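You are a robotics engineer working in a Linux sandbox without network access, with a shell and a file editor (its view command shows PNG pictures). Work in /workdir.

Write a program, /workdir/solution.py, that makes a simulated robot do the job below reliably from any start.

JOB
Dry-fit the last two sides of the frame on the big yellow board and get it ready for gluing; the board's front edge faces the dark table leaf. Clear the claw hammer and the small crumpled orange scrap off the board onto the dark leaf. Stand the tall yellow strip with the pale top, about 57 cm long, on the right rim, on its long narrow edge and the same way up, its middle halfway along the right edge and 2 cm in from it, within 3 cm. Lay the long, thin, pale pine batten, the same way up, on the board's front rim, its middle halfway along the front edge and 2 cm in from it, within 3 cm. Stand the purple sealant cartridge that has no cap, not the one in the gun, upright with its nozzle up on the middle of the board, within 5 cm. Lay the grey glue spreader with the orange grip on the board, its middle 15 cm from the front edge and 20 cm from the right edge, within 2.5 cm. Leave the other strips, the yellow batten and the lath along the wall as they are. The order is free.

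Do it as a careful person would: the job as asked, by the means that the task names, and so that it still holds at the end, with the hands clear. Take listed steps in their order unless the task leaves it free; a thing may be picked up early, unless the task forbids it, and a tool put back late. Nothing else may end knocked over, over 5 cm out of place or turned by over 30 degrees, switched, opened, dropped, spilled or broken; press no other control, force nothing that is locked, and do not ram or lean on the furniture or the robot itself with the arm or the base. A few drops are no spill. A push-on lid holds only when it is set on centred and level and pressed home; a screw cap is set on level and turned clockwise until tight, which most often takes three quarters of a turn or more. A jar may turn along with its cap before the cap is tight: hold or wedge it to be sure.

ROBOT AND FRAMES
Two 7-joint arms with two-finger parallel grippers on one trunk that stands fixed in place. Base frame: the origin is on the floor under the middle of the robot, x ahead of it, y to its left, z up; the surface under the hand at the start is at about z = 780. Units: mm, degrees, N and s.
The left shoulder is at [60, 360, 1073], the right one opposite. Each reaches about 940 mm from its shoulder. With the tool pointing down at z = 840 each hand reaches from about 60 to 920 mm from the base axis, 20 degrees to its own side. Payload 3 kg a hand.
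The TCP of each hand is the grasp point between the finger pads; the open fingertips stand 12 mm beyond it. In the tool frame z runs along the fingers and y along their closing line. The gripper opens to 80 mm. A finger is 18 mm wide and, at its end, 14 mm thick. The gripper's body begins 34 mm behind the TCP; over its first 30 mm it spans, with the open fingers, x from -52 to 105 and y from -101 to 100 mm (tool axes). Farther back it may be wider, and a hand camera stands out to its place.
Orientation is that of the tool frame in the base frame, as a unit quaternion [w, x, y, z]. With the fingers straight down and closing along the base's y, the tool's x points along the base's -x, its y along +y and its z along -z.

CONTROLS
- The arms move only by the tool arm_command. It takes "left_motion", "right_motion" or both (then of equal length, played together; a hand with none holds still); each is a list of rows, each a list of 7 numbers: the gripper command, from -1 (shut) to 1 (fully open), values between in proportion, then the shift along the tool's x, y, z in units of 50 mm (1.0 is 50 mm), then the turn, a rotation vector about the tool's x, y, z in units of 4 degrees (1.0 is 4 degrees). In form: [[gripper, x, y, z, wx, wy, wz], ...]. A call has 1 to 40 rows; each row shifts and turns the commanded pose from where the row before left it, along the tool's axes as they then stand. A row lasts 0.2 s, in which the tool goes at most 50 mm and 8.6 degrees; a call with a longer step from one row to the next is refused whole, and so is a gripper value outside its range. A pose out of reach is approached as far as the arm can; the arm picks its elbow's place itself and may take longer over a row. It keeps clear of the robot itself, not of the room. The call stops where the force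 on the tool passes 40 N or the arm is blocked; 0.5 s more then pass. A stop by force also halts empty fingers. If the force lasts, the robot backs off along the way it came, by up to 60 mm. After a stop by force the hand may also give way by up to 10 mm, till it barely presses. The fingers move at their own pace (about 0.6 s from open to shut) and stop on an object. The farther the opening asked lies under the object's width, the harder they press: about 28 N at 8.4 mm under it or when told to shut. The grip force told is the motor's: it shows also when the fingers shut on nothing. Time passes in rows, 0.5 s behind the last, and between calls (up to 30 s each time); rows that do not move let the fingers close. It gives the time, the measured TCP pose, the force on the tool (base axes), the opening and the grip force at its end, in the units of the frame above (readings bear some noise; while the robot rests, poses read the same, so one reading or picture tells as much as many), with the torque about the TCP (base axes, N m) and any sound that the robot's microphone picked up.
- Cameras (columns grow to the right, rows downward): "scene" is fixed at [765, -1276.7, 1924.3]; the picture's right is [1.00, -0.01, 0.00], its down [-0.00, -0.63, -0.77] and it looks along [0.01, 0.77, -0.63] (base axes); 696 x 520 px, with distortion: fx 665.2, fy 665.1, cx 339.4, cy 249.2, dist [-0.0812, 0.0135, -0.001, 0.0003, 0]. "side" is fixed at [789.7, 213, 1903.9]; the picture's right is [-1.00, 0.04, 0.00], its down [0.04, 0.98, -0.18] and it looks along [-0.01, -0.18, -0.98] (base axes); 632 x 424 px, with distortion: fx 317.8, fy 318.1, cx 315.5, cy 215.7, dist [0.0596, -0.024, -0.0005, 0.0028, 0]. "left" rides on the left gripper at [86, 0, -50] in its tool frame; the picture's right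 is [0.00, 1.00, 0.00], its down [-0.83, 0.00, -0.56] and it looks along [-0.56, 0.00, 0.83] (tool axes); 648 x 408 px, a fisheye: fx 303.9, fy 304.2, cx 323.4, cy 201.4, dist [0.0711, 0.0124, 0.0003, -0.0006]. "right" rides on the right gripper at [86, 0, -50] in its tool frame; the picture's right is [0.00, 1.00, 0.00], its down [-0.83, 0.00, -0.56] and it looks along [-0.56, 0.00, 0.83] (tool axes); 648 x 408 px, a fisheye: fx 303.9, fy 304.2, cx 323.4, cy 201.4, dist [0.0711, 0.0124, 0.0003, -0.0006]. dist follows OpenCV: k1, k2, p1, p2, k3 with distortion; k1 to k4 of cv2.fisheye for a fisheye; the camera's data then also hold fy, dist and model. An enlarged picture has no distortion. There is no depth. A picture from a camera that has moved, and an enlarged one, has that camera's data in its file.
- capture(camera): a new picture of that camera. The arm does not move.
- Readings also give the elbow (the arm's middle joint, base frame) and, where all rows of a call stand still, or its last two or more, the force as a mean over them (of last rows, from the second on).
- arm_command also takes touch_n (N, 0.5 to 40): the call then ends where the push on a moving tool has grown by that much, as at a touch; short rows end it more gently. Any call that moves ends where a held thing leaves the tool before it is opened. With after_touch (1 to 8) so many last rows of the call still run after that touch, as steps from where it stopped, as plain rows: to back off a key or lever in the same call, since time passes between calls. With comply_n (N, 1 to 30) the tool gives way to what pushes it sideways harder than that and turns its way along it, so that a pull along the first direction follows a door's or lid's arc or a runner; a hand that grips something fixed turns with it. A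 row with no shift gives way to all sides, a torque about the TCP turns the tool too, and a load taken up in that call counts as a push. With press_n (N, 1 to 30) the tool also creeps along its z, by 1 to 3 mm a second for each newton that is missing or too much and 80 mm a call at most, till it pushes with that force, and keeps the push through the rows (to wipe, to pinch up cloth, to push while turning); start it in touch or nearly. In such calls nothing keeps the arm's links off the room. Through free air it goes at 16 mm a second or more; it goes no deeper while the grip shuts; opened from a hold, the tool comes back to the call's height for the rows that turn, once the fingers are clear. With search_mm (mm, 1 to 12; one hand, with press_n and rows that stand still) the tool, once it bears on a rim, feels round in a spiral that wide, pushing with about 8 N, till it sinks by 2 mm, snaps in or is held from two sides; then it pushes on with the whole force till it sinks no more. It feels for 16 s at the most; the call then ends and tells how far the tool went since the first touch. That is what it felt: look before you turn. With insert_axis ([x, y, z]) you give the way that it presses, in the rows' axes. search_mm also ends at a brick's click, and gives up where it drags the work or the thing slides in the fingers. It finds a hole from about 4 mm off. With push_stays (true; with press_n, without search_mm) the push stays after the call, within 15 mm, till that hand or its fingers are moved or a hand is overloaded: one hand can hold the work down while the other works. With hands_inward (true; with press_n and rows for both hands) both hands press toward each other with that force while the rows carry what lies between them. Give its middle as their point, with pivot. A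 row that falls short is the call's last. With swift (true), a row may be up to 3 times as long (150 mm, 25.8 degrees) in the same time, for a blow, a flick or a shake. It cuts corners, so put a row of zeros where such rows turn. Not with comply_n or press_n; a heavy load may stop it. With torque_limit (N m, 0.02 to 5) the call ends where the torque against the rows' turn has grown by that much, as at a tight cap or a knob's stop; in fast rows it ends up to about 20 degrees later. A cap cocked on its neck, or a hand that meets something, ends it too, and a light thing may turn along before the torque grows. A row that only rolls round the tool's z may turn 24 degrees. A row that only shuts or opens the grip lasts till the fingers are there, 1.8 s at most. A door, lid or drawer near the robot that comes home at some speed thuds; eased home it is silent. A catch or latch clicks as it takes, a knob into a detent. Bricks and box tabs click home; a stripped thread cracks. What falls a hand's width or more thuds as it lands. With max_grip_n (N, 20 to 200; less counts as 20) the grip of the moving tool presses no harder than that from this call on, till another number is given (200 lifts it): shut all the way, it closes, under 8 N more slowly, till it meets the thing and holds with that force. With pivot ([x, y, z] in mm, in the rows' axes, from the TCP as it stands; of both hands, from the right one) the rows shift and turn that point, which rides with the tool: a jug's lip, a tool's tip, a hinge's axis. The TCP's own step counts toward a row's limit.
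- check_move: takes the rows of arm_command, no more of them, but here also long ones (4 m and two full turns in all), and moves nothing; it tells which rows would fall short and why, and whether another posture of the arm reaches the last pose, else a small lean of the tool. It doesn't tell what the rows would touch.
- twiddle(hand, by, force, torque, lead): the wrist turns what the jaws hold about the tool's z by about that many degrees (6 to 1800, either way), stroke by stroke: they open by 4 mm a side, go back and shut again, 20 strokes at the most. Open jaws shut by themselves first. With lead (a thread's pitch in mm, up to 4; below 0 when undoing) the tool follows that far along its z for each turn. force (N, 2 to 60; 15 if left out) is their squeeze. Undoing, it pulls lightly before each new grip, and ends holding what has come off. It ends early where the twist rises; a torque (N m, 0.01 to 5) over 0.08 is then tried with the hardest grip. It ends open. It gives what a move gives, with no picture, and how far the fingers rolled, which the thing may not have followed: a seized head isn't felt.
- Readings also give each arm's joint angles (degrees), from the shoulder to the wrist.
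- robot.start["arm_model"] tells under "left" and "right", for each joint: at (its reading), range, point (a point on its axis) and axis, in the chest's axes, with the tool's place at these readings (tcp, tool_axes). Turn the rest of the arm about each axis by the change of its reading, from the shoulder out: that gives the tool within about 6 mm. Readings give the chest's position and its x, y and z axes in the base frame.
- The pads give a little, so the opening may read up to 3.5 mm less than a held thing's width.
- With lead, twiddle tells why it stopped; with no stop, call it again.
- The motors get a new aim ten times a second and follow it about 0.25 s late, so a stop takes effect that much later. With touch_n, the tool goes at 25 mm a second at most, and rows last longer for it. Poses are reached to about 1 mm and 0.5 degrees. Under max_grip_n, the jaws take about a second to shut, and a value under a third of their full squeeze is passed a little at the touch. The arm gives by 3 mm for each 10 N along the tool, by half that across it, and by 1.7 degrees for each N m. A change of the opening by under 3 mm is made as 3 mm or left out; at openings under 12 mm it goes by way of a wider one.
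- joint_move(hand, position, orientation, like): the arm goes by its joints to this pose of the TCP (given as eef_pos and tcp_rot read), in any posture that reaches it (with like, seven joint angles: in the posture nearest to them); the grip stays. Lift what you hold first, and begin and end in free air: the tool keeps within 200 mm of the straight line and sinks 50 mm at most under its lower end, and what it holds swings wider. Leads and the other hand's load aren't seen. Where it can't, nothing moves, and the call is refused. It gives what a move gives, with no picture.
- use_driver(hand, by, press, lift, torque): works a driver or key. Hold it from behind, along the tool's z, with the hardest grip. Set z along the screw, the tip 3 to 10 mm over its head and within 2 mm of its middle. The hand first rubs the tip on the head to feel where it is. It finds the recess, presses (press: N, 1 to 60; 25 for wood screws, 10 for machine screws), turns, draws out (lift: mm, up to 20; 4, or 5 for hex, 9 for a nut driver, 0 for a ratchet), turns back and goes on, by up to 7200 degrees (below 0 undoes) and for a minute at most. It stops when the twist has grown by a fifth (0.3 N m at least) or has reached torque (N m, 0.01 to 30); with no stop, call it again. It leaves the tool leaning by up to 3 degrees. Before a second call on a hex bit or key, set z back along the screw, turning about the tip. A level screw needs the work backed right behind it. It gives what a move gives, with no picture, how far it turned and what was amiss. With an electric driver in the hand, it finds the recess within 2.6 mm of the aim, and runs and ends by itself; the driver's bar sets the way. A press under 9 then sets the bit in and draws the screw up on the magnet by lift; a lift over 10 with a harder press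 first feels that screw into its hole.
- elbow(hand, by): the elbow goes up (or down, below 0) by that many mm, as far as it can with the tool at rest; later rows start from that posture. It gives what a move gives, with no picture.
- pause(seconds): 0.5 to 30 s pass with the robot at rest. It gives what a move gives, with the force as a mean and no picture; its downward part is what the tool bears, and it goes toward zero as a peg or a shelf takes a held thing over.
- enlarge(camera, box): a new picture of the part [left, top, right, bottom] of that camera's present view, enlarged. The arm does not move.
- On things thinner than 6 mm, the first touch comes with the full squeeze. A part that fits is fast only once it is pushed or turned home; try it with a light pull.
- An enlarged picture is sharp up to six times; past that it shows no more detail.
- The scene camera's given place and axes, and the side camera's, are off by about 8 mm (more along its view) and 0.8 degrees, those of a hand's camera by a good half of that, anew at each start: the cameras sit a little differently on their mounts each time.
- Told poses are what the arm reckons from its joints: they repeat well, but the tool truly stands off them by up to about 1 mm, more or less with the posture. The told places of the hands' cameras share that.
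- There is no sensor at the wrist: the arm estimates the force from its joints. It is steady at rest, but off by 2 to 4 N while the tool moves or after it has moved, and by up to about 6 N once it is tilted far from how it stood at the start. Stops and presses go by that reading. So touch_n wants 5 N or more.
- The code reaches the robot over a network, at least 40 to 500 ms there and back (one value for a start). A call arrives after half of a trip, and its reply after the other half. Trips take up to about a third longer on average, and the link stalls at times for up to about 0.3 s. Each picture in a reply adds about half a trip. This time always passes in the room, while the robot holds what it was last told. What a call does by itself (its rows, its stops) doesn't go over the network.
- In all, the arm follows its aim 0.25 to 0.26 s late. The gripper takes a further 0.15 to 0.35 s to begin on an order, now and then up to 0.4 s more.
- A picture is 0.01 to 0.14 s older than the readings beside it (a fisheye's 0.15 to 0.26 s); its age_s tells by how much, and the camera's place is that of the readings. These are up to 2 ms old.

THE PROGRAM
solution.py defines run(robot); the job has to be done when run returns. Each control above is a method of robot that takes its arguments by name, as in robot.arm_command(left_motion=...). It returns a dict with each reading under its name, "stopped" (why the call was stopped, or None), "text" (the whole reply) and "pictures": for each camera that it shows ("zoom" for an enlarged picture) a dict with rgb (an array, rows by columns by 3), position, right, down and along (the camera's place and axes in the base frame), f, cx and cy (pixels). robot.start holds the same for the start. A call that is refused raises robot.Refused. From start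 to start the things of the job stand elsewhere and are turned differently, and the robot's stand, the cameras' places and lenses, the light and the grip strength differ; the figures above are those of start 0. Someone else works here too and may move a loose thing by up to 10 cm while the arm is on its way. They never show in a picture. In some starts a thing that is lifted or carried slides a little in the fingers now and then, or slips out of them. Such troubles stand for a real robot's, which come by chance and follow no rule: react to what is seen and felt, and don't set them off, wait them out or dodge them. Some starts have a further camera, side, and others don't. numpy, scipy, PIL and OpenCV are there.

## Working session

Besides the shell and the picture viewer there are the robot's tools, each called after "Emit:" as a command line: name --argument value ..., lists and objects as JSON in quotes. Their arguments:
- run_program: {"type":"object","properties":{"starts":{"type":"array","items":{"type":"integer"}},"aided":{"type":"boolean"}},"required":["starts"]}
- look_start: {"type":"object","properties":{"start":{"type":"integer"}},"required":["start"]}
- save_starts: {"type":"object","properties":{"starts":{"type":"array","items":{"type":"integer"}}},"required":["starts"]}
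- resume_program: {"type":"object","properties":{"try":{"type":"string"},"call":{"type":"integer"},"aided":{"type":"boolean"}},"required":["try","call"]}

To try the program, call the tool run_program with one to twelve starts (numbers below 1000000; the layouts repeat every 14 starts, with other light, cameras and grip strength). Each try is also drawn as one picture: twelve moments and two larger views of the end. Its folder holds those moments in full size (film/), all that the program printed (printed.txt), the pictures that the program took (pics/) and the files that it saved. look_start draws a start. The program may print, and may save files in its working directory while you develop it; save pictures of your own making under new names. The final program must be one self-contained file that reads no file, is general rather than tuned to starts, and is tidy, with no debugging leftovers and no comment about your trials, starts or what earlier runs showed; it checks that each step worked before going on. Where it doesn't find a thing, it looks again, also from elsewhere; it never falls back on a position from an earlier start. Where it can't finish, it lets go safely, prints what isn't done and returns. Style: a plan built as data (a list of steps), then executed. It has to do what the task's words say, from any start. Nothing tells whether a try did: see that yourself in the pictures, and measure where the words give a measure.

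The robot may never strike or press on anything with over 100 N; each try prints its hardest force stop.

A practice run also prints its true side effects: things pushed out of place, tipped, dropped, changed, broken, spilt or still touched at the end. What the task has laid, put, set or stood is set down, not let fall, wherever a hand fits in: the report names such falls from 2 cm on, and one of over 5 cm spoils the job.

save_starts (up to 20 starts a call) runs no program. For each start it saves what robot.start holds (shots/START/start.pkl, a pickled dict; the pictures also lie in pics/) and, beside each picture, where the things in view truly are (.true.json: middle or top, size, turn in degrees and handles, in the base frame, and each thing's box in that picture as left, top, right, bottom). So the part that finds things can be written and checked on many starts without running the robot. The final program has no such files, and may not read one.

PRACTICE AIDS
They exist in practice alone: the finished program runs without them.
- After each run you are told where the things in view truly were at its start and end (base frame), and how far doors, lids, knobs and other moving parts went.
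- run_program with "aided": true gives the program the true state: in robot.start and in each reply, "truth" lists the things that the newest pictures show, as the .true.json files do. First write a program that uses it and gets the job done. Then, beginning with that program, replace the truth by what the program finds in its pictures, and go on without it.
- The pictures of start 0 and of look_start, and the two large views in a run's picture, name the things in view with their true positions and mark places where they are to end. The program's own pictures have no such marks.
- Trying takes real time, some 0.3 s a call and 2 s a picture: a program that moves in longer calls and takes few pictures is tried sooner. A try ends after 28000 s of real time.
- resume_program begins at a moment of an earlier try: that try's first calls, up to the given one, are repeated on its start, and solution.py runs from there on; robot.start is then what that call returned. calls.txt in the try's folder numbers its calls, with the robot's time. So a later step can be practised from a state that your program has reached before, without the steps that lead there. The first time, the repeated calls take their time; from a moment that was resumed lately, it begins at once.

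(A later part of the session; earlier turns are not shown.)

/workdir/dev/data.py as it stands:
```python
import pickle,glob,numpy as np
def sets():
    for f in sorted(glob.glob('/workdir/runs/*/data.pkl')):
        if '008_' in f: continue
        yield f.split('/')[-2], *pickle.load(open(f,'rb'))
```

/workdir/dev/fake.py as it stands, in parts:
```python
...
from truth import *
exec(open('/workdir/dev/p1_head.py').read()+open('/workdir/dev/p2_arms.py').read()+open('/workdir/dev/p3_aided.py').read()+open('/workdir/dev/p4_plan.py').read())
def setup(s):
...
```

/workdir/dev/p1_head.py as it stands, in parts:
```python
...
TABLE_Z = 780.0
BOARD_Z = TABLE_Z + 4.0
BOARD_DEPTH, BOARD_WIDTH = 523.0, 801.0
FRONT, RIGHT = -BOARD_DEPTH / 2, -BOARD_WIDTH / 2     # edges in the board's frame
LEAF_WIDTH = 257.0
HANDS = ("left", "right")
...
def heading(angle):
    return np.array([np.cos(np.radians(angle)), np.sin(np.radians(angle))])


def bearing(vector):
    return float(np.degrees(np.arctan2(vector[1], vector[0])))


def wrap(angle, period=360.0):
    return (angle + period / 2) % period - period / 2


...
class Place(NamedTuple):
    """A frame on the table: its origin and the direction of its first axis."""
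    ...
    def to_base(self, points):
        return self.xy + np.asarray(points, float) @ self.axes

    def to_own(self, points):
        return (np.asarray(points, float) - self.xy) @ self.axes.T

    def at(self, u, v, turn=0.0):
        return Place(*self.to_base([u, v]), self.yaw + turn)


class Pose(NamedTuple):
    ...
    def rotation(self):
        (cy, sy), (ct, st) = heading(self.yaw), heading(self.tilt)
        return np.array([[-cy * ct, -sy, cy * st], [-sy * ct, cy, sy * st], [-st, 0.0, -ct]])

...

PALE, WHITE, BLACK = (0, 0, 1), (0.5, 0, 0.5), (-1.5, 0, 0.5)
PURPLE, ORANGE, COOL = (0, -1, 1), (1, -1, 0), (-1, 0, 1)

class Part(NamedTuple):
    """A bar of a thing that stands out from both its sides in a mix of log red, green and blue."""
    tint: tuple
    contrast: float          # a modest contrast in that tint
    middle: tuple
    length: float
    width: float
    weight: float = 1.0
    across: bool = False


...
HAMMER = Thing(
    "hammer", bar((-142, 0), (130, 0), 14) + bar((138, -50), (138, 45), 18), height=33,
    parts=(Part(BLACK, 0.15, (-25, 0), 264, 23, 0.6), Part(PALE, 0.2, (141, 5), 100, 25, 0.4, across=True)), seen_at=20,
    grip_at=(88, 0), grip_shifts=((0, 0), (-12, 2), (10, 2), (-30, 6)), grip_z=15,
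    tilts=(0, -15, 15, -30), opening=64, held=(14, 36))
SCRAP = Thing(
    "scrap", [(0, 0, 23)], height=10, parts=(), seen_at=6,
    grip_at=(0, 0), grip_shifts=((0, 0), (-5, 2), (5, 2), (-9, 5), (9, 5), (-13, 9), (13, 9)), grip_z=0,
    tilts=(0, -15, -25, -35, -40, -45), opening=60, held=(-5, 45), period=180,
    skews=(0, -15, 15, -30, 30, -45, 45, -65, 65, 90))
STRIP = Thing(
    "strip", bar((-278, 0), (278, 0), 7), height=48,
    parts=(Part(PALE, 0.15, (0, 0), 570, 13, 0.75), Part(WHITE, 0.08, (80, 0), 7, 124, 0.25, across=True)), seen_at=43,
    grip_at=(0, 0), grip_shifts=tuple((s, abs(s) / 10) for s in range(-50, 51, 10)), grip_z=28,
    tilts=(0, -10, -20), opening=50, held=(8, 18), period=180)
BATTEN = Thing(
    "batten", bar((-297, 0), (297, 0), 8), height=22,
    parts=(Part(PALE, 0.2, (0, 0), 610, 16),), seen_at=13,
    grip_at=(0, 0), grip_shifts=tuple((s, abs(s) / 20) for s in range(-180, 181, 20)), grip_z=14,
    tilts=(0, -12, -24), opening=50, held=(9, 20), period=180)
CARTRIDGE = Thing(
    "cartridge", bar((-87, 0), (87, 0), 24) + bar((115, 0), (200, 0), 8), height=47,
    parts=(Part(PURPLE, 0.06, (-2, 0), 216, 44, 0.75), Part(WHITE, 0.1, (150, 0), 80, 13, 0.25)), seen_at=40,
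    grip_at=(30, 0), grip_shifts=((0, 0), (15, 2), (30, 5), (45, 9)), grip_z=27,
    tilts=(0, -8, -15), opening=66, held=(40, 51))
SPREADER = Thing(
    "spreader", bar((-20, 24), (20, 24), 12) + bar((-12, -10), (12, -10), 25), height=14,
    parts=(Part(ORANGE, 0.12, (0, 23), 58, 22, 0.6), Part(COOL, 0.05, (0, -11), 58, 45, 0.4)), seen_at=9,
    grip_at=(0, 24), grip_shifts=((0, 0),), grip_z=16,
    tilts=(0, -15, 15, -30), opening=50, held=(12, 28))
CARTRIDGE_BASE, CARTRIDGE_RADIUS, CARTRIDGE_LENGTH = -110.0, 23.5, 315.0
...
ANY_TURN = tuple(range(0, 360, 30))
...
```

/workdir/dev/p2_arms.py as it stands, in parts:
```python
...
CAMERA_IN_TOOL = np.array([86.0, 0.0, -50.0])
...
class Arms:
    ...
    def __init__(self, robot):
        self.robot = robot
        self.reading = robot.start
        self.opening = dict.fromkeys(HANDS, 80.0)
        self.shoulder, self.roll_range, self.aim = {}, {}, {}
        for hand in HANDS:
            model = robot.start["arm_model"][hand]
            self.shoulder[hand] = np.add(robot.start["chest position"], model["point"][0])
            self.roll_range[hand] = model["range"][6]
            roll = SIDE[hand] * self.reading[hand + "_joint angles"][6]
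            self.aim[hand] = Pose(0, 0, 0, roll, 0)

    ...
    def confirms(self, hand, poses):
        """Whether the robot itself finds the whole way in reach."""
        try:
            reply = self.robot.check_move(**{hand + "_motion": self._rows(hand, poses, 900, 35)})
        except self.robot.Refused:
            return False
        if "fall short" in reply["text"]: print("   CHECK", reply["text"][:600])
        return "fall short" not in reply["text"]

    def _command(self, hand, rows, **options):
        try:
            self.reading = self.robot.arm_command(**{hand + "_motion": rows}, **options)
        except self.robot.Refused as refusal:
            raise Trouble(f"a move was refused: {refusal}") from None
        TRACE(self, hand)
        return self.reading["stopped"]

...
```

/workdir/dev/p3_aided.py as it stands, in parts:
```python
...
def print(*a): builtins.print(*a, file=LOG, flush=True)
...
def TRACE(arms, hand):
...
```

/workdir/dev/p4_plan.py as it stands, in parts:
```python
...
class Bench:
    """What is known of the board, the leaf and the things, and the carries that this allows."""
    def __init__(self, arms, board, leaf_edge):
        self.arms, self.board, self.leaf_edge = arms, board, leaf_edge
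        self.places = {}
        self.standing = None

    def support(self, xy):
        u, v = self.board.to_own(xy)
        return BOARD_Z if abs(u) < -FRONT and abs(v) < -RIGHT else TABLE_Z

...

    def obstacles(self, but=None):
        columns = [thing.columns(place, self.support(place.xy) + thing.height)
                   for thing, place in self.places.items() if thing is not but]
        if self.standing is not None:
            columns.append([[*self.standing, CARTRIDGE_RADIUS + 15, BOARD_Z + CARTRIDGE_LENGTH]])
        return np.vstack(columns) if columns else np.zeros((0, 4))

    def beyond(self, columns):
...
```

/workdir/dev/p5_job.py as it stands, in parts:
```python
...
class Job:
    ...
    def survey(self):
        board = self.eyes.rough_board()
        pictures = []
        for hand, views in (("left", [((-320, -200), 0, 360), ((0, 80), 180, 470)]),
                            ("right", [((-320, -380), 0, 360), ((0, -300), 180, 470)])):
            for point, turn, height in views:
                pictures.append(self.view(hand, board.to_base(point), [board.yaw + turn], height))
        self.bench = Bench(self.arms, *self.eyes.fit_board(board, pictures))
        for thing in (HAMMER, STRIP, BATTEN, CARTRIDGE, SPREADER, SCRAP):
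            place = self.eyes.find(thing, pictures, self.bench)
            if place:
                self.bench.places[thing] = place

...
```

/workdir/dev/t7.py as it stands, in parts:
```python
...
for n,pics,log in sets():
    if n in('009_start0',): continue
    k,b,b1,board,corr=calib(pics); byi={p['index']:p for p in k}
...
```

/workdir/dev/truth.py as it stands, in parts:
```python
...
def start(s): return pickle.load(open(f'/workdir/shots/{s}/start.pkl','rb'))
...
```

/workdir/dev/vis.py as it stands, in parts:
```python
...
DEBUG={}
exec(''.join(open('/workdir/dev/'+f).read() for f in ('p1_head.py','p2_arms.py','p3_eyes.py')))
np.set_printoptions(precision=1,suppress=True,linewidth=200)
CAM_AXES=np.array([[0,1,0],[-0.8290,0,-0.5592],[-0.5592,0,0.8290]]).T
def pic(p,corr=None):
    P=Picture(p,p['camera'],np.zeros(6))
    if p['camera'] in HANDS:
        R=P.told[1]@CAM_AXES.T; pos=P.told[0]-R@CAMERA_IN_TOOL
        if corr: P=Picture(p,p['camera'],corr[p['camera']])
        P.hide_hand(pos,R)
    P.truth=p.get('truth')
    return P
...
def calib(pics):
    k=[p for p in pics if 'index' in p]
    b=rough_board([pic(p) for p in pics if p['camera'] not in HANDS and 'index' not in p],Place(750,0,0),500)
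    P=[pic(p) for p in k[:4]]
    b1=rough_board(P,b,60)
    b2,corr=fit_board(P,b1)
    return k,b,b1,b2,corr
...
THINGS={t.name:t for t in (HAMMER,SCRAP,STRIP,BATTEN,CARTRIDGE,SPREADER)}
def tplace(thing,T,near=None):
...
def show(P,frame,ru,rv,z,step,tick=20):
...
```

```bash
cd /workdir/dev && cp p3_eyes.py old/p3_eyes_v1.py && cp p5_job.py old/p5_job_v1.py && cp p2_arms.py old/p2_arms_v1.py && cp p1_head.py old/p1_head_v1.py && python - <<'E'
s=open('p1_head.py').read()
s=s.replace("Part(COOL, 0.05, (0, -11), 58, 45, 0.4))","Part(PALE, 0.2, (0, -11), 42, 52, 0.4, across=True))")
s=s.replace('''PALE, WHITE, BLACK = (0, 0, 1), (0.5, 0, 0.5), (-1.5, 0, 0.5)
PURPLE, ORANGE, COOL = (0, -1, 1), (1, -1, 0), (-1, 0, 1)''','''PALE, WHITE, BLACK, PURPLE, ORANGE = (0, 0, 1), (0.5, 0, 0.5), (-1.5, 0, 0.5), (0, -1, 1), (1, -1, 0)''')
s=s.replace("216, 44, 0.75), Part(WHITE, 0.1, (150, 0), 80, 13, 0.25)), seen_at=40","216, 46, 0.75), Part(WHITE, 0.1, (150, 0), 80, 13, 0.25)), seen_at=33")
open('p1_head.py','w').write(s)
E
cat > p3_eyes.py <<'E'


# ---------------------------------------------------------------- seeing

FINGER_BOXES = [((-12, 37, -10), (12, 58, 15)), ((-14, 40, -36), (14, 72, -6)), ((-21, 0, -70), (21, 104, -31))]
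LEAST_SCORE = 0.15


class Picture:
    """A camera's picture as layers: log red, green and blue, and whether the room is seen there."""

    def __init__(self, shot, camera):
        self.shot, self.camera = shot, camera
        self.position = np.array(shot["position"], float)
        self.axes = np.column_stack([shot["right"], shot["down"], shot["along"]])
        rgb = cv2.GaussianBlur(np.asarray(shot["rgb"], np.float32), (3, 3), 0.6)
        self.layers = np.dstack([np.log(rgb + 10), np.ones(rgb.shape[:2], np.float32)])

    def corrected(self, correction):
        """The camera's place and axes after a shift and a turn in its own axes."""
        turn = Rotation.from_rotvec(correction[3:], degrees=True).as_matrix()
        return self.position + self.axes @ correction[:3], self.axes @ turn

    def pixels(self, points):
        """Column and row of base-frame points, and whether they are in the lens's field."""
        shot = self.shot
        x, y, z = np.moveaxis((points - self.position) @ self.axes, -1, 0)
        k, off_axis = shot.get("dist", np.zeros(5)), np.hypot(x, y) + 1e-9
        angle = np.minimum(np.arctan2(off_axis, z), 1.4)
        if shot.get("model") == "fisheye":
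            radius, limit = angle * np.polyval([*k[3::-1], 1], angle ** 2), 1.08
        else:
            radius, limit = np.tan(angle) * np.polyval([k[4], k[1], k[0], 1], np.tan(angle) ** 2), 0.93
        pixels = np.stack([shot["cx"] + shot["f"] * radius * x / off_axis,
                           shot["cy"] + shot.get("fy", shot["f"]) * radius * y / off_axis], -1)
        return pixels.astype(np.float32), angle < limit

    def hide_hand(self, position, rotation):
        """Marks the open fingers and the palm as not seen."""
        hidden = np.zeros(self.layers.shape[:2], np.uint8)
        for (low, high), side in itertools.product(FINGER_BOXES, (1, -1)):
            box = np.array(list(itertools.product(*np.linspace(low, high, 5).T))) * (1, side, 1)
            outline = cv2.convexHull(self.pixels(position + box @ rotation.T)[0])
            cv2.fillConvexPoly(hidden, outline.astype(np.int32), 1)
        self.layers[..., 3] = 1 - hidden

    def sample(self, points):
        """The layers at a grid of base-frame points."""
        pixels, in_view = self.pixels(points)
        layers = cv2.remap(self.layers, pixels, None, cv2.INTER_LINEAR)
        layers[..., 3] = in_view & (layers[..., 3] > 0.99)
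        return layers


def grid(frame, us, vs, z):
    """Base-frame points on a level grid of a frame: rows along its first axis."""
    xy = frame.to_base(np.stack(np.meshgrid(us, vs, indexing="ij"), -1))
    return np.dstack([xy, np.full(xy.shape[:2], z)])


def span(reach, step):
    return step * np.arange(-int(reach / step), int(reach / step) + 1)


def yellowness(layers):
    red, green, blue = np.moveaxis(layers[..., :3], -1, 0)
    return np.float32(np.clip((green - blue - 0.15) / 0.3, 0, 1) * (red > green) * (red > np.log(80)))


def rough_board(pictures, near, reach):
    """Where a rectangle of the board's size covers most yellow and has least of it around."""
    step, best = 6.0, (0.15 * BOARD_DEPTH * BOARD_WIDTH, None)
    us, vs = span(reach - FRONT + 50, step), span(reach - RIGHT + 50, step)
    sizes = [(int((BOARD_WIDTH + rim) / step) | 1, int((BOARD_DEPTH + rim) / step) | 1) for rim in (0, 70)]
    for turn in span(12, 1.5):
        frame = near.at(0, 0, turn)
        views = [picture.sample(grid(frame, us, vs, BOARD_Z)) for picture in pictures]
        yellow = np.max([yellowness(view) * view[..., 3] for view in views], 0)
        inner, outer = (cv2.boxFilter(yellow, -1, size, normalize=False, borderType=cv2.BORDER_CONSTANT)
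                        for size in sizes)
        score = (2 * inner - outer) * step ** 2
        i, j = np.unravel_index(score.argmax(), score.shape)
        if score[i, j] > best[0]:
            best = score[i, j], frame.at(us[i], vs[j])
    return best[1]


def edge_rays(picture, board):
    """Rays, in the camera's axes, to points of the board's front, back and right edges, each with
    that edge's outward direction and its distance from the middle."""
    found = []
    for turn, distance, half in ((180, -FRONT, -RIGHT), (0, -FRONT, -RIGHT), (-90, -RIGHT, -FRONT)):
        points = grid(board.at(0, 0, turn), distance + span(24, 0.5), span(half - 15, 3), BOARD_Z)
        layers = picture.sample(points)
        warmth = cv2.GaussianBlur(np.exp(layers[..., 0]) - np.exp(layers[..., 2]), (3, 0), 1, sigmaY=2)
        drop = -np.gradient(warmth, axis=0)
        for j, i in enumerate(drop[12:-12].argmax(0) + 12):
            if layers[i - 12:i + 13, j, 3].all() and warmth[i - 12, j] > 60 and abs(warmth[i + 12, j]) < 30:
                found.append([*((points[i, j] - picture.position) @ picture.axes), *heading(turn), distance])
    return np.array(found).reshape(-1, 6)


def fit_board(pictures, board):
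    """The board's place and each hand camera's correction that bring all views of its edges together."""
    rays = [edge_rays(picture, board) for picture in pictures]

    def unpack(values):
        return board.at(*values[:3]), dict(zip(HANDS, values[3:].reshape(2, 6)))

    def misfit(values):
        frame, corrections = unpack(values)
        misses = [3 * values[3:] / np.tile([4, 4, 4, 0.4, 0.4, 0.4], 2)]
        for picture, found in zip(pictures, rays):
            position, axes = picture.corrected(corrections[picture.camera])
            ways = found[:, :3] @ axes.T
            points = position[:2] + ways[:, :2] * (BOARD_Z - position[2]) / ways[:, 2:]
            miss = (frame.to_own(points) * found[:, 3:5]).sum(1) - found[:, 5]
            misses.append(miss / (1 + miss ** 2 / 2) ** 0.35)
        return np.concatenate(misses)

    return unpack(least_squares(misfit, np.zeros(15)).x)


def leaf_edge(pictures, board):
    """Where, in the board's frame, the dark leaf ends and the pale bench begins."""
    us, rise = np.arange(FRONT - 200, FRONT + 1), 0
    for picture in pictures:
        layers = picture.sample(grid(board, us, span(-RIGHT, 10), TABLE_Z))
        rise = rise + ((layers[6:, :, 1] - layers[:-6, :, 1]) * layers[6:, :, 3] * layers[:-6, :, 3]).sum(1)
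    return float(us[3 + rise.argmax()])


def level_map(picture, frame, reach, step, z, hidden):
    """The picture laid flat at a height around a frame; the columns in hidden count as not seen."""
    ticks = span(reach, step)
    layers = picture.sample(grid(frame, ticks, ticks, z))
    seen, eye = np.ascontiguousarray(layers[..., 3]), picture.position
    for x, y, radius, top in hidden:
        for level in np.linspace(TABLE_Z, top, 3):
            scale = (eye[2] - z) / max(eye[2] - level, 20)
            u, v = frame.to_own(eye[:2] + scale * ((x, y) - eye[:2])) / step + len(ticks) // 2
            cv2.circle(seen, (round(v), round(u)), round((scale * radius + 3) / step), 0, -1)
    layers[..., 3] = seen
    return layers


def turned(layers, angle, rows, columns):
    """The middle of a level map in a frame that is turned by the angle against the map's."""
    (cosine, sine), middle = heading(angle), layers.shape[0] // 2
    turn = np.array([[cosine, sine], [-sine, cosine]])
    warp = np.column_stack([turn, middle - turn @ (columns, rows)])
    return cv2.warpAffine(layers, warp, (2 * columns + 1, 2 * rows + 1), flags=cv2.INTER_LINEAR | cv2.WARP_INVERSE_MAP)


def mean_along(image, size, axis):
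    """The mean over a window of any size, centred on each cell."""
    weights = np.clip(size / 2 + 0.5 - np.abs(span(size / 2 + 0.5, 1)), 0, 1)
    return cv2.filter2D(image, -1, np.expand_dims(weights / weights.sum(), 1 - axis), borderType=cv2.BORDER_CONSTANT)


def mean_around(image, radius):
    ticks = span(radius, 1)
    disc = np.float32(np.hypot(*np.meshgrid(ticks, ticks)) <= radius)
    return cv2.filter2D(image, -1, disc / disc.sum(), borderType=cv2.BORDER_CONSTANT)


def part_score(layers, part, step, any_colour=False):
    """For a thing at each cell of a map, how well this part of it shows; what is not seen counts nothing."""
    sideways, margin = 0 if part.across else 1, np.clip(part.width / 4, 4.5, 10)
    inner, outer = mean_along(layers, 0.8 * part.width / step, sideways), mean_along(layers, margin / step, sideways)
    offset = round((part.width / 2 + margin) / step)
    left, right = inner - np.roll(outer, offset, sideways), inner - np.roll(outer, -offset, sideways)
    seen = (inner[..., 3] > 0.99) & (left[..., 3] < 0.01) & (right[..., 3] < 0.01)
    tint = np.float32([*part.tint, 0])
    contrast = np.maximum(np.minimum(left @ tint, right @ tint), 0)
    if any_colour:
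        contrast = np.maximum(contrast, np.sqrt(np.maximum(np.einsum("ijk,ijk->ij", left, right), 0)))
    votes = (contrast / (contrast + part.contrast) - 0.25) * seen
    score = mean_along(votes, part.length / step, 1 - sideways)
    return part.weight * np.roll(score, [-round(offset / step) for offset in part.middle], (0, 1))


class Search(NamedTuple):
    """A search for a thing in some pictures."""
    thing: Thing
    pictures: list
    hidden: list             # columns of other things that could be taken for it
    bias: object             # what a place adds to the score, as a function of base-frame points

    def match(self, frame, reach, turns, step):
        """The best score of the thing's parts within a reach (along, across) of a frame, and the place."""
        thing = self.thing
        extent = np.abs(np.array(thing.discs)[:, :2]).max(0) + 45
        rows, columns = ((extent + reach) / step).astype(int)
        size = min(np.hypot(*(extent + reach)), thing.extent + 25 + max(reach))
        maps = [level_map(picture, frame, size, step, BOARD_Z + thing.seen_at, self.hidden) for picture in self.pictures]
        us, vs = span(reach[0], step), span(reach[1], step)
        window = np.ix_(rows + np.round(us / step).astype(int), columns + np.round(vs / step).astype(int))
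        best = -np.inf, frame
        for turn in turns:
            views = [turned(layers, turn, rows, columns) for layers in maps]
            score = sum(part_score(view, part, step, any_colour=step <= 1 and part.length > 500)
                        for view in views for part in thing.parts)
            score = score[window] + self.bias(grid(frame.at(0, 0, turn), us, vs, 0)[..., :2])
            i, j = np.unravel_index(score.argmax(), score.shape)
            if score[i, j] > best[0]:
                best = float(score[i, j]), frame.at(0, 0, turn).at(us[i], vs[j])
        return best

    def shape(self, frame, reach):
        """Tries the thing's parts at every place and turn, coarsely and then finely."""
        thing, width = self.thing, self.thing.parts[0].width
        step, turn = min(width / 3.5, 6), min(np.degrees(0.45 * width / thing.extent), 10)
        turns = np.arange(0, 360 if len(thing.parts) > 1 else 180, turn)
        score, place = self.match(frame, (reach, reach), turns, step)
        return score, self.match(place, (thing.extent / 4 + 10, 8), span(turn, turn / 6), 1.0)[1]

    def creases(self, frame, reach):
        """A small yellow or orange patch full of edges with none around it; its first axis runs along them."""
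        step = 1.5
        ticks = span(reach + 50, step)
        cells, score, slopes = grid(frame, ticks, ticks, 0)[..., :2], 0, []
        for picture in self.pictures:
            layers = level_map(picture, frame, reach + 50, step, BOARD_Z + self.thing.seen_at, self.hidden)
            slope = np.dstack(np.gradient(cv2.GaussianBlur(layers[..., 1], (0, 0), 0.8), step))
            steep = np.linalg.norm(slope, axis=2) + 1e-9
            counts = cv2.erode(layers[..., 3], np.ones((7, 7))) * cv2.dilate(yellowness(layers), np.ones((5, 5)))
            edges = counts * steep ** 2 / (steep ** 2 + 0.018 ** 2)
            beside = mean_around(edges, 12 / step)
            ring = [np.roll(beside, np.round(40 / step * heading(turn)).astype(int), (0, 1)) for turn in ANY_TURN]
            score = score + np.maximum(mean_around(edges, 18 / step) - 0.8 * np.max(ring, 0), 0)
            slopes.append(slope * (edges / steep)[..., None])
        score = np.where(np.linalg.norm(cells - frame.xy, axis=2) < reach, score + self.bias(cells), -np.inf)
        middle, slopes = cells[np.unravel_index(score.argmax(), score.shape)], np.array(slopes)
        for _ in range(3):
            near = np.linalg.norm(cells - middle, axis=2) < 28
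            middle = np.average(cells[near], 0, np.linalg.norm(slopes[:, near], axis=2).sum(0) + 1e-6)
        across = slopes[:, near].reshape(-1, 2)
        return float(score.max()), Place(*middle, frame.yaw + bearing(np.linalg.eigh(across.T @ across)[1][:, 0]))


class Eyes:
    """Takes pictures and finds the board and the things in them."""

    def __init__(self, robot, arms):
        self.robot, self.arms = robot, arms
        self.corrections = dict.fromkeys(HANDS, np.zeros(6))

    def picture(self, hand):
        picture = Picture(self.robot.capture(camera=hand)["pictures"][hand], hand)
        picture.position, picture.axes = picture.corrected(self.corrections[hand])
        picture.hide_hand(*self.arms.frame(hand))
        return picture

    def fixed_pictures(self):
        cameras = [camera for camera in self.robot.start["pictures"] if camera not in HANDS]
        return [Picture(self.robot.capture(camera=camera)["pictures"][camera], camera) for camera in cameras]

    def measure(self, pictures, board):
        """Puts the hand cameras right by the board's edges; returns the board and the leaf's edge."""
        board, self.corrections = fit_board(pictures, board)
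        for picture in pictures:
            picture.position, picture.axes = picture.corrected(self.corrections[picture.camera])
        return board, leaf_edge(pictures, board)

    def search(self, thing, pictures, bench, near):
        alike = [other for other in bench.places if other is not thing
                 and (thing is SCRAP or {thing, other} == {STRIP, BATTEN})]

        def bias(xy):
            far = np.linalg.norm(xy - near.xy, axis=-1) / 5000 if near else 0
            return np.where(bench.may_hold(thing, xy), -far, -np.inf)

        return Search(thing, pictures, bench.columns(alike), bias)

    def find(self, thing, pictures, bench, near=None):
        """The thing's place, near the given one or anywhere on the bench; None if it does not show."""
        search = self.search(thing, pictures, bench, near)
        frame, reach = (near, 140) if near else (bench.board.at(-150, -100), 620 - thing.extent)
        score, place = search.shape(frame, reach) if thing.parts else search.creases(frame, reach)
        return place if score > LEAST_SCORE else None

    def still_at(self, thing, picture, bench, place):
        """The place, put right by a close picture that may show only a part of the thing; None if it has moved."""
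        if thing.extent < 100:
            found = self.find(thing, [picture], bench, place)
        else:
            score, found = self.search(thing, [picture], bench, place).match(place, (0, 16), span(3, 0.5), 1.0)
            found = found if score > LEAST_SCORE / 2 else None
        return found if found and np.linalg.norm(found.xy - place.xy) < 12 else None

    def standing(self, picture, xy, within):
        """Whether the cartridge's purple tube rises over this point."""
        facing = Place(*xy, bearing(xy - picture.position[:2]))
        offsets = span(within + 50, 1)
        points = np.vstack([grid(facing, [0], offsets, BOARD_Z + height) for height in 160 + span(40, 1)])
        score = part_score(picture.sample(points), CARTRIDGE.parts[0]._replace(length=80), 1)
        return score[40, np.abs(offsets) < within].max() > LEAST_SCORE
E
python - <<'E'
s=open('/workdir/dev/p1_head.py').read()
import re
s=re.sub(r'seen_at=(\d+)',lambda m:'seen_at=%d'%(int(m.group(1))-2),s)
open('/workdir/dev/p1_head.py','w').write(s)
s=open('/workdir/dev/p4_plan.py').read()
s=s.replace('''    def obstacles(self, but=None):
        columns = [thing.columns(place, self.support(place.xy) + thing.height)
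                   for thing, place in self.places.items() if thing is not but]
        if self.standing is not None:
            columns.append([[*self.standing, CARTRIDGE_RADIUS + 15, BOARD_Z + CARTRIDGE_LENGTH]])
        return np.vstack(columns) if columns else np.zeros((0, 4))
''','''    def may_hold(self, thing, xy):
        """Whether the thing's middle can be at these points: over the board, the leaf or the bench
        between them, and for the tools also close beside the board's right edge."""
        u, v = np.moveaxis(self.board.to_own(xy), -1, 0)
        aside = {CARTRIDGE: 230, SPREADER: 300, SCRAP: 10}.get(thing, 100)
        on_leaf = (u < self.leaf_edge) & (u > self.leaf_edge - LEAF_WIDTH)
        return on_leaf | ((u >= self.leaf_edge) & (u < -FRONT) & (v > RIGHT - aside) & (v < -RIGHT - 30))

    def columns(self, things):
        places = [(thing, self.places[thing]) for thing in things]
        return np.vstack([np.zeros((0, 4))]
                         + [thing.columns(place, self.support(place.xy) + thing.height) for thing, place in places])

    def obstacles(self, but):
        return self.columns([thing for thing in self.places if thing is not but])
''')
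s=s.replace("        self.standing = None\n","")
open('/workdir/dev/p4_plan.py','w').write(s)
s=open('/workdir/dev/p2_arms.py').read()
s=s.replace('_frame','frame').replace('_eased','eased').replace('''        TRACE(self, hand)
''','').replace('''        if "fall short" in reply["text"]: print("   CHECK", reply["text"][:600])
''','')
open('/workdir/dev/p2_arms.py','w').write(s)
s=open('/workdir/dev/vis.py').read()
s=s.replace("('p1_head.py','p2_arms.py','p3_eyes.py')","('p1_head.py','p2_arms.py','p3_eyes.py','p4_plan.py')")
s=s.replace("Picture(p,p['camera'],np.zeros(6))","Picture(p,p['camera'])").replace("R=P.told[1]@CAM_AXES.T; pos=P.told[0]-R@CAMERA_IN_TOOL","R=P.axes@CAM_AXES.T; pos=P.position-R@CAMERA_IN_TOOL").replace("if corr: P=Picture(p,p['camera'],corr[p['camera']])","if corr: P.position,P.axes=P.corrected(corr[p['camera']])")
open('/workdir/dev/vis.py','w').write(s)
E
cat > t3.py <<'E'
from vis import *
import os,multiprocessing as mp
cv2.setNumThreads(1)
only=[a for a in sys.argv[1:] if a in THINGS]; pre=[a for a in sys.argv[1:] if a[0]=='0']; mode=[a for a in sys.argv[1:] if a in('local','global')]
for nm in ('shape','creases','match'):
    def w(f,nm=nm):
        def g(*a):
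            r=f(*a); DEBUG[nm]=r[0]; return r
        return g
    setattr(Search,nm,w(getattr(Search,nm)))
def work(a):
    n,pics,log=a
    k,b,b1,board,corr=calib(pics); byi={p['index']:p for p in k}; out={}
    le=leaf_edge([pic(p,corr) for p in k[:4]],board); out['leaf']=['%.0f'%le]
    B=Bench(None,board,le); E=Eyes(None,None); rng=np.random.default_rng(0)
    for name,idx,places in log:
        th=THINGS[name]
        if (only and name not in only): continue
        near=places.get(name)
        if mode and (mode[0]=='local')!=bool(near): continue
        P=[pic(byi[i],corr) for i in idx]; T=tplace(th,P[-1].truth,near)
        if th is HAMMER: T=T.at(0,5)
        B.places={THINGS[a]:Place(*b) for a,b in places.items() if near or th is SCRAP}
        t=time.time(); extra=''
        if near and P[0].position[2]<1010:
            neg=[]
            for _ in range(6):
                d=rng.uniform(25,100)*heading(rng.uniform(0,360))
                f=E.still_at(th,P[0],B,T.at(*d,rng.uniform(-10,10)))
                if f: neg.append(d.round().tolist())
            f=E.still_at(th,P[0],B,T.at(3,-4,1)); sc=DEBUG['match' if th.parts else 'creases']; extra='H'+(str(neg) if neg else '')
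        else:
            f=E.find(th,P,B,near and T.at(*rng.uniform(-70,70,2),20)); sc=DEBUG['shape' if th.parts else 'creases']
        out.setdefault(name,[]).append(extra+'%.2f'%sc+(' (%d %d %.1f)'%(*T.to_own(f.xy),wrap(f.yaw-T.yaw,180 if th in(BATTEN,SCRAP) else 360)) if f else ' NONE')+(' @%s'%board.to_own(f.xy).round() if f and np.linalg.norm(f.xy-T.xy)>60 else '')+(' %.0fs'%(time.time()-t) if time.time()-t>5 else ''))
    if n[:3]=='011':
        P=pic(k[-1],corr); out['leaf'].append(str([int(E.standing(P,board.xy+d*heading(bearing(board.xy-P.position[:2])+90),35)) for d in (0,-70,70,-120,120,170)]))
    return n,out
S=[s for s in sets() if s[0]!='009_start0' and (not pre or any(s[0].startswith(p) for p in pre))]
with mp.Pool(2) as p: R=p.map(work,S,1)
print('leaf',[' '.join(o['leaf']) for n,o in R])
for name in THINGS:
    if any(name in o for n,o in R): print(name)
    for n,o in R:
        if name in o: print('  ',n[1:3]+'_'+n[9:],' | '.join(o[name]))
E
time OMP_NUM_THREADS=1 OPENBLAS_NUM_THREADS=1 python t3.py 011 010_start0 010_start3
```

```text
leaf ['-300', '-300', '-298 [1, 0, 0, 0, 0, 0]', '-300 [1, 0, 0, 0, 0, 0]', '-300 [1, 0, 0, 0, 0, 0]', '-298 [1, 0, 0, 0, 0, 0]', '-300 [1, 0, 0, 0, 0, 0]']
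hammer
   10_0 1.68 (-2 0 0.3) | H0.45 (2 -3 -0.5) | 0.27 (4 -6 -5.3)
   10_3 1.57 (-1 0 0.4) | H0.42 (2 -3 -0.5) | 0.21 (2 -3 -7.7)
   11_11 1.12 (-3 0 -0.1) | H0.40 (2 -3 -1.5) | 0.35 (0 -7 -0.5)
   11_15 1.29 (-2 0 -0.5) | H0.46 (2 -3 -1.5) | 0.32 (0 -6 -1.7)
   11_22 1.29 (-4 0 -0.0) | H0.41 (2 -3 -0.5) | 0.31 (-1 -7 -1.7)
   11_5 1.20 (-2 0 0.4) | H0.43 (2 -3 -0.5) | 0.32 (0 -7 -1.1)
   11_7 1.18 (-1 0 -0.9) | H0.38 (2 0 1.0) | 0.34 (-2 -8 -3.5)
scrap
   10_0 0.92 (-4 1 9.8) | H0.59 (0 0 -1.5) | 0.41 (0 -2 -9.4)
   10_3 0.98 (-3 1 7.5) | H0.60 (2 0 -4.2) | 0.42 (-1 -2 -9.4)
   11_11 1.13 (-3 2 9.2) | H0.57 (-3 1 -1.1) | 0.47 (0 0 -1.0)
   11_15 1.13 (-2 0 8.2) | H0.63 (0 2 2.0) | 0.51 (3 -2 -8.5)
   11_22 1.18 (-4 3 6.0) | H0.61 (0 2 -2.6) | 0.42 (0 0 -2.5)
   11_5 1.14 (-3 2 3.5) | H0.58 (0 1 -2.8) | 0.38 (-1 -1 -4.3)
   11_7 1.10 (-3 0 7.8) | H0.60 (-1 0 2.9) | 0.42 (-2 -3 -6.0)
strip
   10_0 0.65 (-5 -6 1.0) 13s | H0.36 (3 3 -1.0) | 0.34 (153 1 179.4) @[-251. -175.] | H[[-82.0, 1.0]]0.21 (2 1 0.5) | 0.35 (-3 0 -0.3)
   10_3 0.75 (-19 -6 -178.8) 13s | H0.36 (3 4 -1.5) | 0.36 (153 2 179.7) @[-249. -186.] | H[[-82.0, 1.0], [-72.0, 43.0]]0.19 (3 0 0.0) | 0.39 (2 0 -0.1)
   11_11 1.05 (3 -1 0.4) 14s | H[[37.0, -14.0], [-23.0, -24.0]]0.32 (3 -1 -0.5) | 0.40 (-1 -1 -0.1)
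   11_15 0.76 (0 -1 -0.0) 15s | H[[-82.0, 1.0]]0.18 (3 -2 -1.5) | 0.36 (0 2 -0.5) | H[[-60.0, -53.0], [79.0, 8.0]]0.36 (3 2 -1.0) | 0.35 (1 0 -0.1)
   11_22 0.77 (1 -3 0.3) 17s | H0.42 (3 2 -1.0) | 0.37 (1 0 0.7) | H[[-82.0, 1.0], [-72.0, 43.0]]0.23 (2 0 1.0) | 0.37 (1 -1 -0.1)
   11_5 0.86 (0 -4 0.1) 13s | H0.39 (3 2 -1.5) | 0.38 (-1 0 0.3) | H[[-82.0, 1.0], [-72.0, 43.0]]0.20 (3 -2 0.0) | 0.38 (0 0 -0.1)
   11_7 0.64 (-20 -5 -178.8) 12s | H0.17 (3 0 -1.0) | 0.40 (2 1 0.1) | H[[-82.0, 1.0]]0.22 (2 1 0.0) | 0.41 (0 0 -0.1)
batten
   10_0 0.88 (4 5 -1.6) | H[[-40.0, -24.0]]0.38 (3 -1 -0.5) | 0.60 (4 0 -0.6)
   10_3 1.04 (10 6 -1.7) | H0.31 (3 -1 -1.0) | 0.59 (2 0 0.3)
   11_11 0.92 (4 2 -0.3) | H[[79.0, 8.0]]0.33 (3 0 -0.5) | 0.60 (2 0 0.1)
   11_15 0.75 (9 8 -1.8) | H[[12.0, -25.0], [87.0, 5.0]]0.29 (3 -2 -0.5) | 0.60 (5 0 -0.2)
   11_22 0.87 (15 4 -1.3) | H[[-40.0, -24.0]]0.32 (3 -2 -0.5) | 0.60 (2 0 0.1)
   11_5 0.94 (7 1 -0.6) | H[[-40.0, -24.0]]0.39 (3 0 0.0) | 0.60 (4 0 0.1)
   11_7 0.75 (4 6 -1.5) | H0.27 (3 3 -0.5) | 0.60 (6 1 -0.2)
cartridge
   10_0 1.34 (166 -143 -152.5) @[-127. -282.] | H[[19.0, 19.0], [-48.0, 4.0]]0.30 (3 0 -0.5) | 0.43 (-2 0 -0.7) | H[[-39.0, 32.0], [-35.0, 11.0]]0.27 (3 4 -2.0) | 0.48 (-2 0 0.2) | H0.48 (2 1 0.5)
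   10_3 1.54 (166 -140 -151.4) @[-127. -286.] | H[[-48.0, 4.0]]0.30 (3 0 0.0) | 0.47 (-26 -180 -149.9) @[ -15. -251.] | H[[-35.0, 11.0]]0.29 (2 -2 1.0) | 0.49 (-4 -3 1.2) | H0.48 (2 2 1.0)
   11_11 1.31 (197 -498 178.5) @[-131.   74.] | H[[-48.0, 4.0]]0.29 (3 -3 -2.0) | 0.43 (39 -155 -151.8) @[ -81. -273.] | H[[-39.0, 32.0], [-35.0, 11.0]]0.27 (2 6 1.5) | 0.51 (-1 -1 1.2) | H[[87.0, 5.0]]0.47 (2 -3 1.0)
   11_15 1.14 (54 -198 -152.7) @[ -10. -233.] | H[[19.0, 19.0], [-48.0, 4.0]]0.31 (3 -1 -0.5) | 0.43 (-1 0 -0.7) | H[[-35.0, 11.0]]0.29 (3 -2 0.0) | 0.52 (0 -2 0.2) | H[[68.0, 3.0]]0.48 (3 1 0.0)
   11_22 1.13 (194 -502 178.5) @[-129.   77.] | H[[-48.0, 4.0]]0.30 (3 -1 0.0) | 0.42 (-1 0 -0.7) | H[[-35.0, 11.0]]0.29 (3 3 -2.0) | 0.51 (-3 0 0.2) | H0.47 (2 -2 1.0)
   11_5 1.22 (190 -501 178.4) @[-127.   76.] | H[[19.0, 19.0], [-48.0, 4.0]]0.29 (3 -1 -2.0) | 0.43 (-2 0 -0.7) | H[[-39.0, 32.0], [-35.0, 11.0]]0.28 (3 4 -2.0) | 0.52 (-2 0 0.2) | H0.48 (2 0 1.0)
   11_7 1.18 (131 -498 0.6) @[-68.  70.] | H[[19.0, 19.0], [-48.0, 4.0]]0.26 (3 0 0.0) | 0.42 (-2 0 -0.7) | H[[-39.0, 32.0], [-35.0, 11.0]]0.28 NONE | 0.49 (-1 0 0.2) | H0.49 (3 4 0.0)
spreader
   10_0 1.26 (-3 4 -0.2) | H0.52 (0 3 -4.0) | 0.37 (0 1 -1.7)
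   10_3 1.02 (-3 3 -2.8) | H0.52 (0 0 1.0) | 0.31 (0 0 0.0)
   11_11 1.29 (2 3 -1.0) | H0.52 (2 -1 2.7) | 0.41 (0 -1 1.7)
   11_15 1.24 (-22 43 -167.1) | H0.42 NONE | 0.51 (0 3 0.0) | H0.55 (0 3 -4.0) | 0.40 (2 2 -1.7)
   11_22 1.19 (1 1 0.0) | H0.56 (2 1 2.7) | 0.41 (0 5 0.0)
   11_5 1.21 (2 0 -3.4) | H0.54 (-1 0 4.3) | 0.42 (-1 4 0.0)
   11_7 0.92 (5 4 1.2) | H0.55 (3 -2 1.0) | 0.41 (0 0 0.0)
real	2m31.735s
user	4m21.243s
sys	0m4.041s
```

```bash
cd /workdir/dev && python - <<'E'
s=open('p1_head.py').read()
a=s.index('PALE, WHITE, BLACK'); b=s.index('    contrast: float')
s=s[:a]+'''TINTS = {   # of log red, green and blue
    "pale": lambda red, green, blue: blue,
    "white": lambda red, green, blue: (red + blue) / 2,
    "black": lambda red, green, blue: 0.5 * blue - 1.5 * red,
    "cool": lambda red, green, blue: blue - red,
    "purple": lambda red, green, blue: np.maximum(np.minimum(red + 0.1, blue) - green, -0.05),
    "orange": lambda red, green, blue: np.minimum(red - green, 1.2 * (green - blue)),
}


class Part(NamedTuple):
    """A bar of a thing that stands out from both its sides in a tint."""
    tint: str
'''+s[b:]
s=s.replace("Part(PALE, 0.2, (0, -11), 42, 52, 0.4, across=True)","Part(COOL, 0.05, (0, -11), 42, 52, 0.4, across=True)")
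for k in ('PALE','WHITE','BLACK','COOL','PURPLE','ORANGE'): s=s.replace('Part(%s,'%k,'Part("%s",'%k.lower())
open('p1_head.py','w').write(s)
s=open('p3_eyes.py').read()
a=s.index('    sideways, margin = 0 if'); b=s.index('    votes = (contrast')
s=s[:a]+'''    if not any_colour:
        layers = np.dstack([TINTS[part.tint](*np.moveaxis(layers[..., :3], -1, 0)), layers[..., 3]])
    sideways, margin = 0 if part.across else 1, np.clip(part.width / 4, 4.5, 10)
    inner, outer = mean_along(layers, 0.8 * part.width / step, sideways), mean_along(layers, margin / step, sideways)
    offset = round((part.width / 2 + margin) / step)
    left, right = inner - np.roll(outer, offset, sideways), inner - np.roll(outer, -offset, sideways)
    seen = (inner[..., -1] > 0.99) & (left[..., -1] < 0.01) & (right[..., -1] < 0.01)
    if any_colour:
        contrast = np.sqrt(np.maximum(np.einsum("ijk,ijk->ij", left, right), 0))
    else:
        contrast = np.maximum(np.minimum(left[..., 0], right[..., 0]), 0)
'''+s[b:]
s=s.replace("return float(us[3 + rise.argmax()])","return float(us[3 + rise.argmax()]) - LEAF_SEAM")
a=s.index('    def still_at'); b=s.index('    def standing')
s=s[:a]+'''    def still_at(self, thing, picture, bench, place):
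        """The place, put right by a close picture that may show only a part of the thing; None if it has moved."""
        if thing.extent < 100:
            found = self.find(thing, [picture], bench, place)
        else:
            score, found = self.search(thing, [picture], bench, place).match(place, (70, 16), span(3, 0.5), 1.0)
            along = found.to_own(place.xy)[0]
            found = found.at(along, 0) if score > LEAST_SCORE and abs(along) < 35 else None
        return found if found and np.linalg.norm(found.xy - place.xy) < 12 else None

'''+s[b:]
open('p3_eyes.py','w').write(s)
s=open('p1_head.py').read()
s=s.replace("LEAF_WIDTH = 257.0","LEAF_WIDTH, LEAF_SEAM = 257.0, 15.0                   # a dark seam joins the leaf to the bench")
open('p1_head.py','w').write(s)
E
cat > t9.py <<'E'
from vis import *
for n,pics,log in sets():
    if n not in ('011_start7','010_start3','010_start0'): continue
    k,b,b1,board,corr=calib(pics)
    for i in (0,1,2,3,11):
        P=pic(k[i],corr); T=tplace(STRIP,P.truth); o=[]
        for step in (3.7,1):
          m=level_map(P,T,420,step,BOARD_Z+STRIP.seen_at,[])
          for turn in (0,180):
            r,c=int(400/step),int(40/step); v=turned(m,turn,r,c)
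            for p,ac in ((STRIP.parts[0],0),(STRIP.parts[0],1),(STRIP.parts[1],0)):
                if turn and p.length>500: continue
                sc=part_score(v,p,step,ac); a,b=int(25/step),int(10/step); w=sc[r-a:r+a+1,c-b:c+b+1]
                ij=np.unravel_index(w.argmax(),w.shape); o.append('%.2f(%d,%d)'%(w.max(),(ij[0]-a)*step,(ij[1]-b)*step))
          o.append('|')
        print(n[9:],i,' '.join(o))
E
python t9.py
```

```text
0 0 0.09(3,-3) 0.10(0,-3) 0.00(-22,-7) 0.00(-22,-7) | 0.10(0,-5) 0.10(0,-3) 0.00(-25,-10) 0.00(-25,-10) |
0 1 0.29(-22,3) 0.33(-18,3) 0.09(-3,3) 0.11(22,7) | 0.30(-21,3) 0.36(-20,1) 0.13(-5,2) 0.16(22,10) |
0 2 0.20(0,-7) 0.22(0,-7) 0.07(-7,-7) 0.00(-22,-7) | 0.20(-1,-7) 0.23(0,-7) 0.10(-1,10) 0.00(-25,-10) |
0 3 0.38(0,-7) 0.43(0,-3) 0.13(-3,-7) 0.05(14,7) | 0.40(1,-6) 0.44(-25,-5) 0.13(-3,-7) 0.05(20,9) |
0 11 0.27(0,3) 0.39(3,3) 0.11(-3,3) -0.00(22,-3) | 0.28(0,2) 0.40(24,2) 0.13(-2,3) 0.01(25,-2) |
3 0 0.16(-3,-3) 0.17(0,-3) 0.00(-22,-7) 0.00(-22,-7) | 0.16(-4,-4) 0.18(-3,-3) 0.00(-25,-10) 0.00(-25,-10) |
3 1 0.30(-18,3) 0.33(-3,0) 0.09(-3,3) 0.11(22,7) | 0.31(-21,2) 0.34(-20,2) 0.12(-6,3) 0.16(24,10) |
3 2 0.18(-3,-7) 0.20(0,-7) 0.02(11,7) 0.00(-22,-7) | 0.20(-3,-6) 0.22(-1,-5) 0.04(14,10) 0.00(-25,-10) |
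3 3 0.36(-22,-7) 0.40(-22,-7) 0.12(0,-7) 0.04(18,7) | 0.38(-25,-6) 0.42(-25,-5) 0.13(3,-6) 0.05(19,7) |
3 11 0.27(0,3) 0.39(3,3) 0.11(-3,3) 0.00(22,-3) | 0.27(0,2) 0.39(1,3) 0.13(-5,3) 0.02(25,-2) |
7 0 0.07(3,-3) 0.07(3,-3) 0.00(-22,-7) 0.00(-22,-7) | 0.07(1,-3) 0.07(1,-2) 0.00(-25,-10) 0.00(-25,-10) |
7 1 0.28(-22,3) 0.32(-18,3) 0.11(-3,3) 0.12(22,7) | 0.29(-21,3) 0.33(-12,2) 0.13(1,3) 0.16(23,10) |
7 2 0.14(3,-3) 0.16(3,-3) 0.00(-22,-7) 0.00(-22,-7) | 0.14(1,-4) 0.16(3,-4) 0.00(-25,-10) 0.00(-25,-10) |
7 3 0.38(-22,-3) 0.44(-22,-3) 0.12(-3,-7) 0.05(18,7) | 0.40(-25,-5) 0.44(-25,-4) 0.12(-4,-6) 0.05(20,7) |
7 11 0.33(0,3) 0.42(0,0) 0.09(0,3) 0.01(22,0) | 0.34(1,2) 0.43(2,1) 0.13(-2,3) 0.03(25,0) |
```

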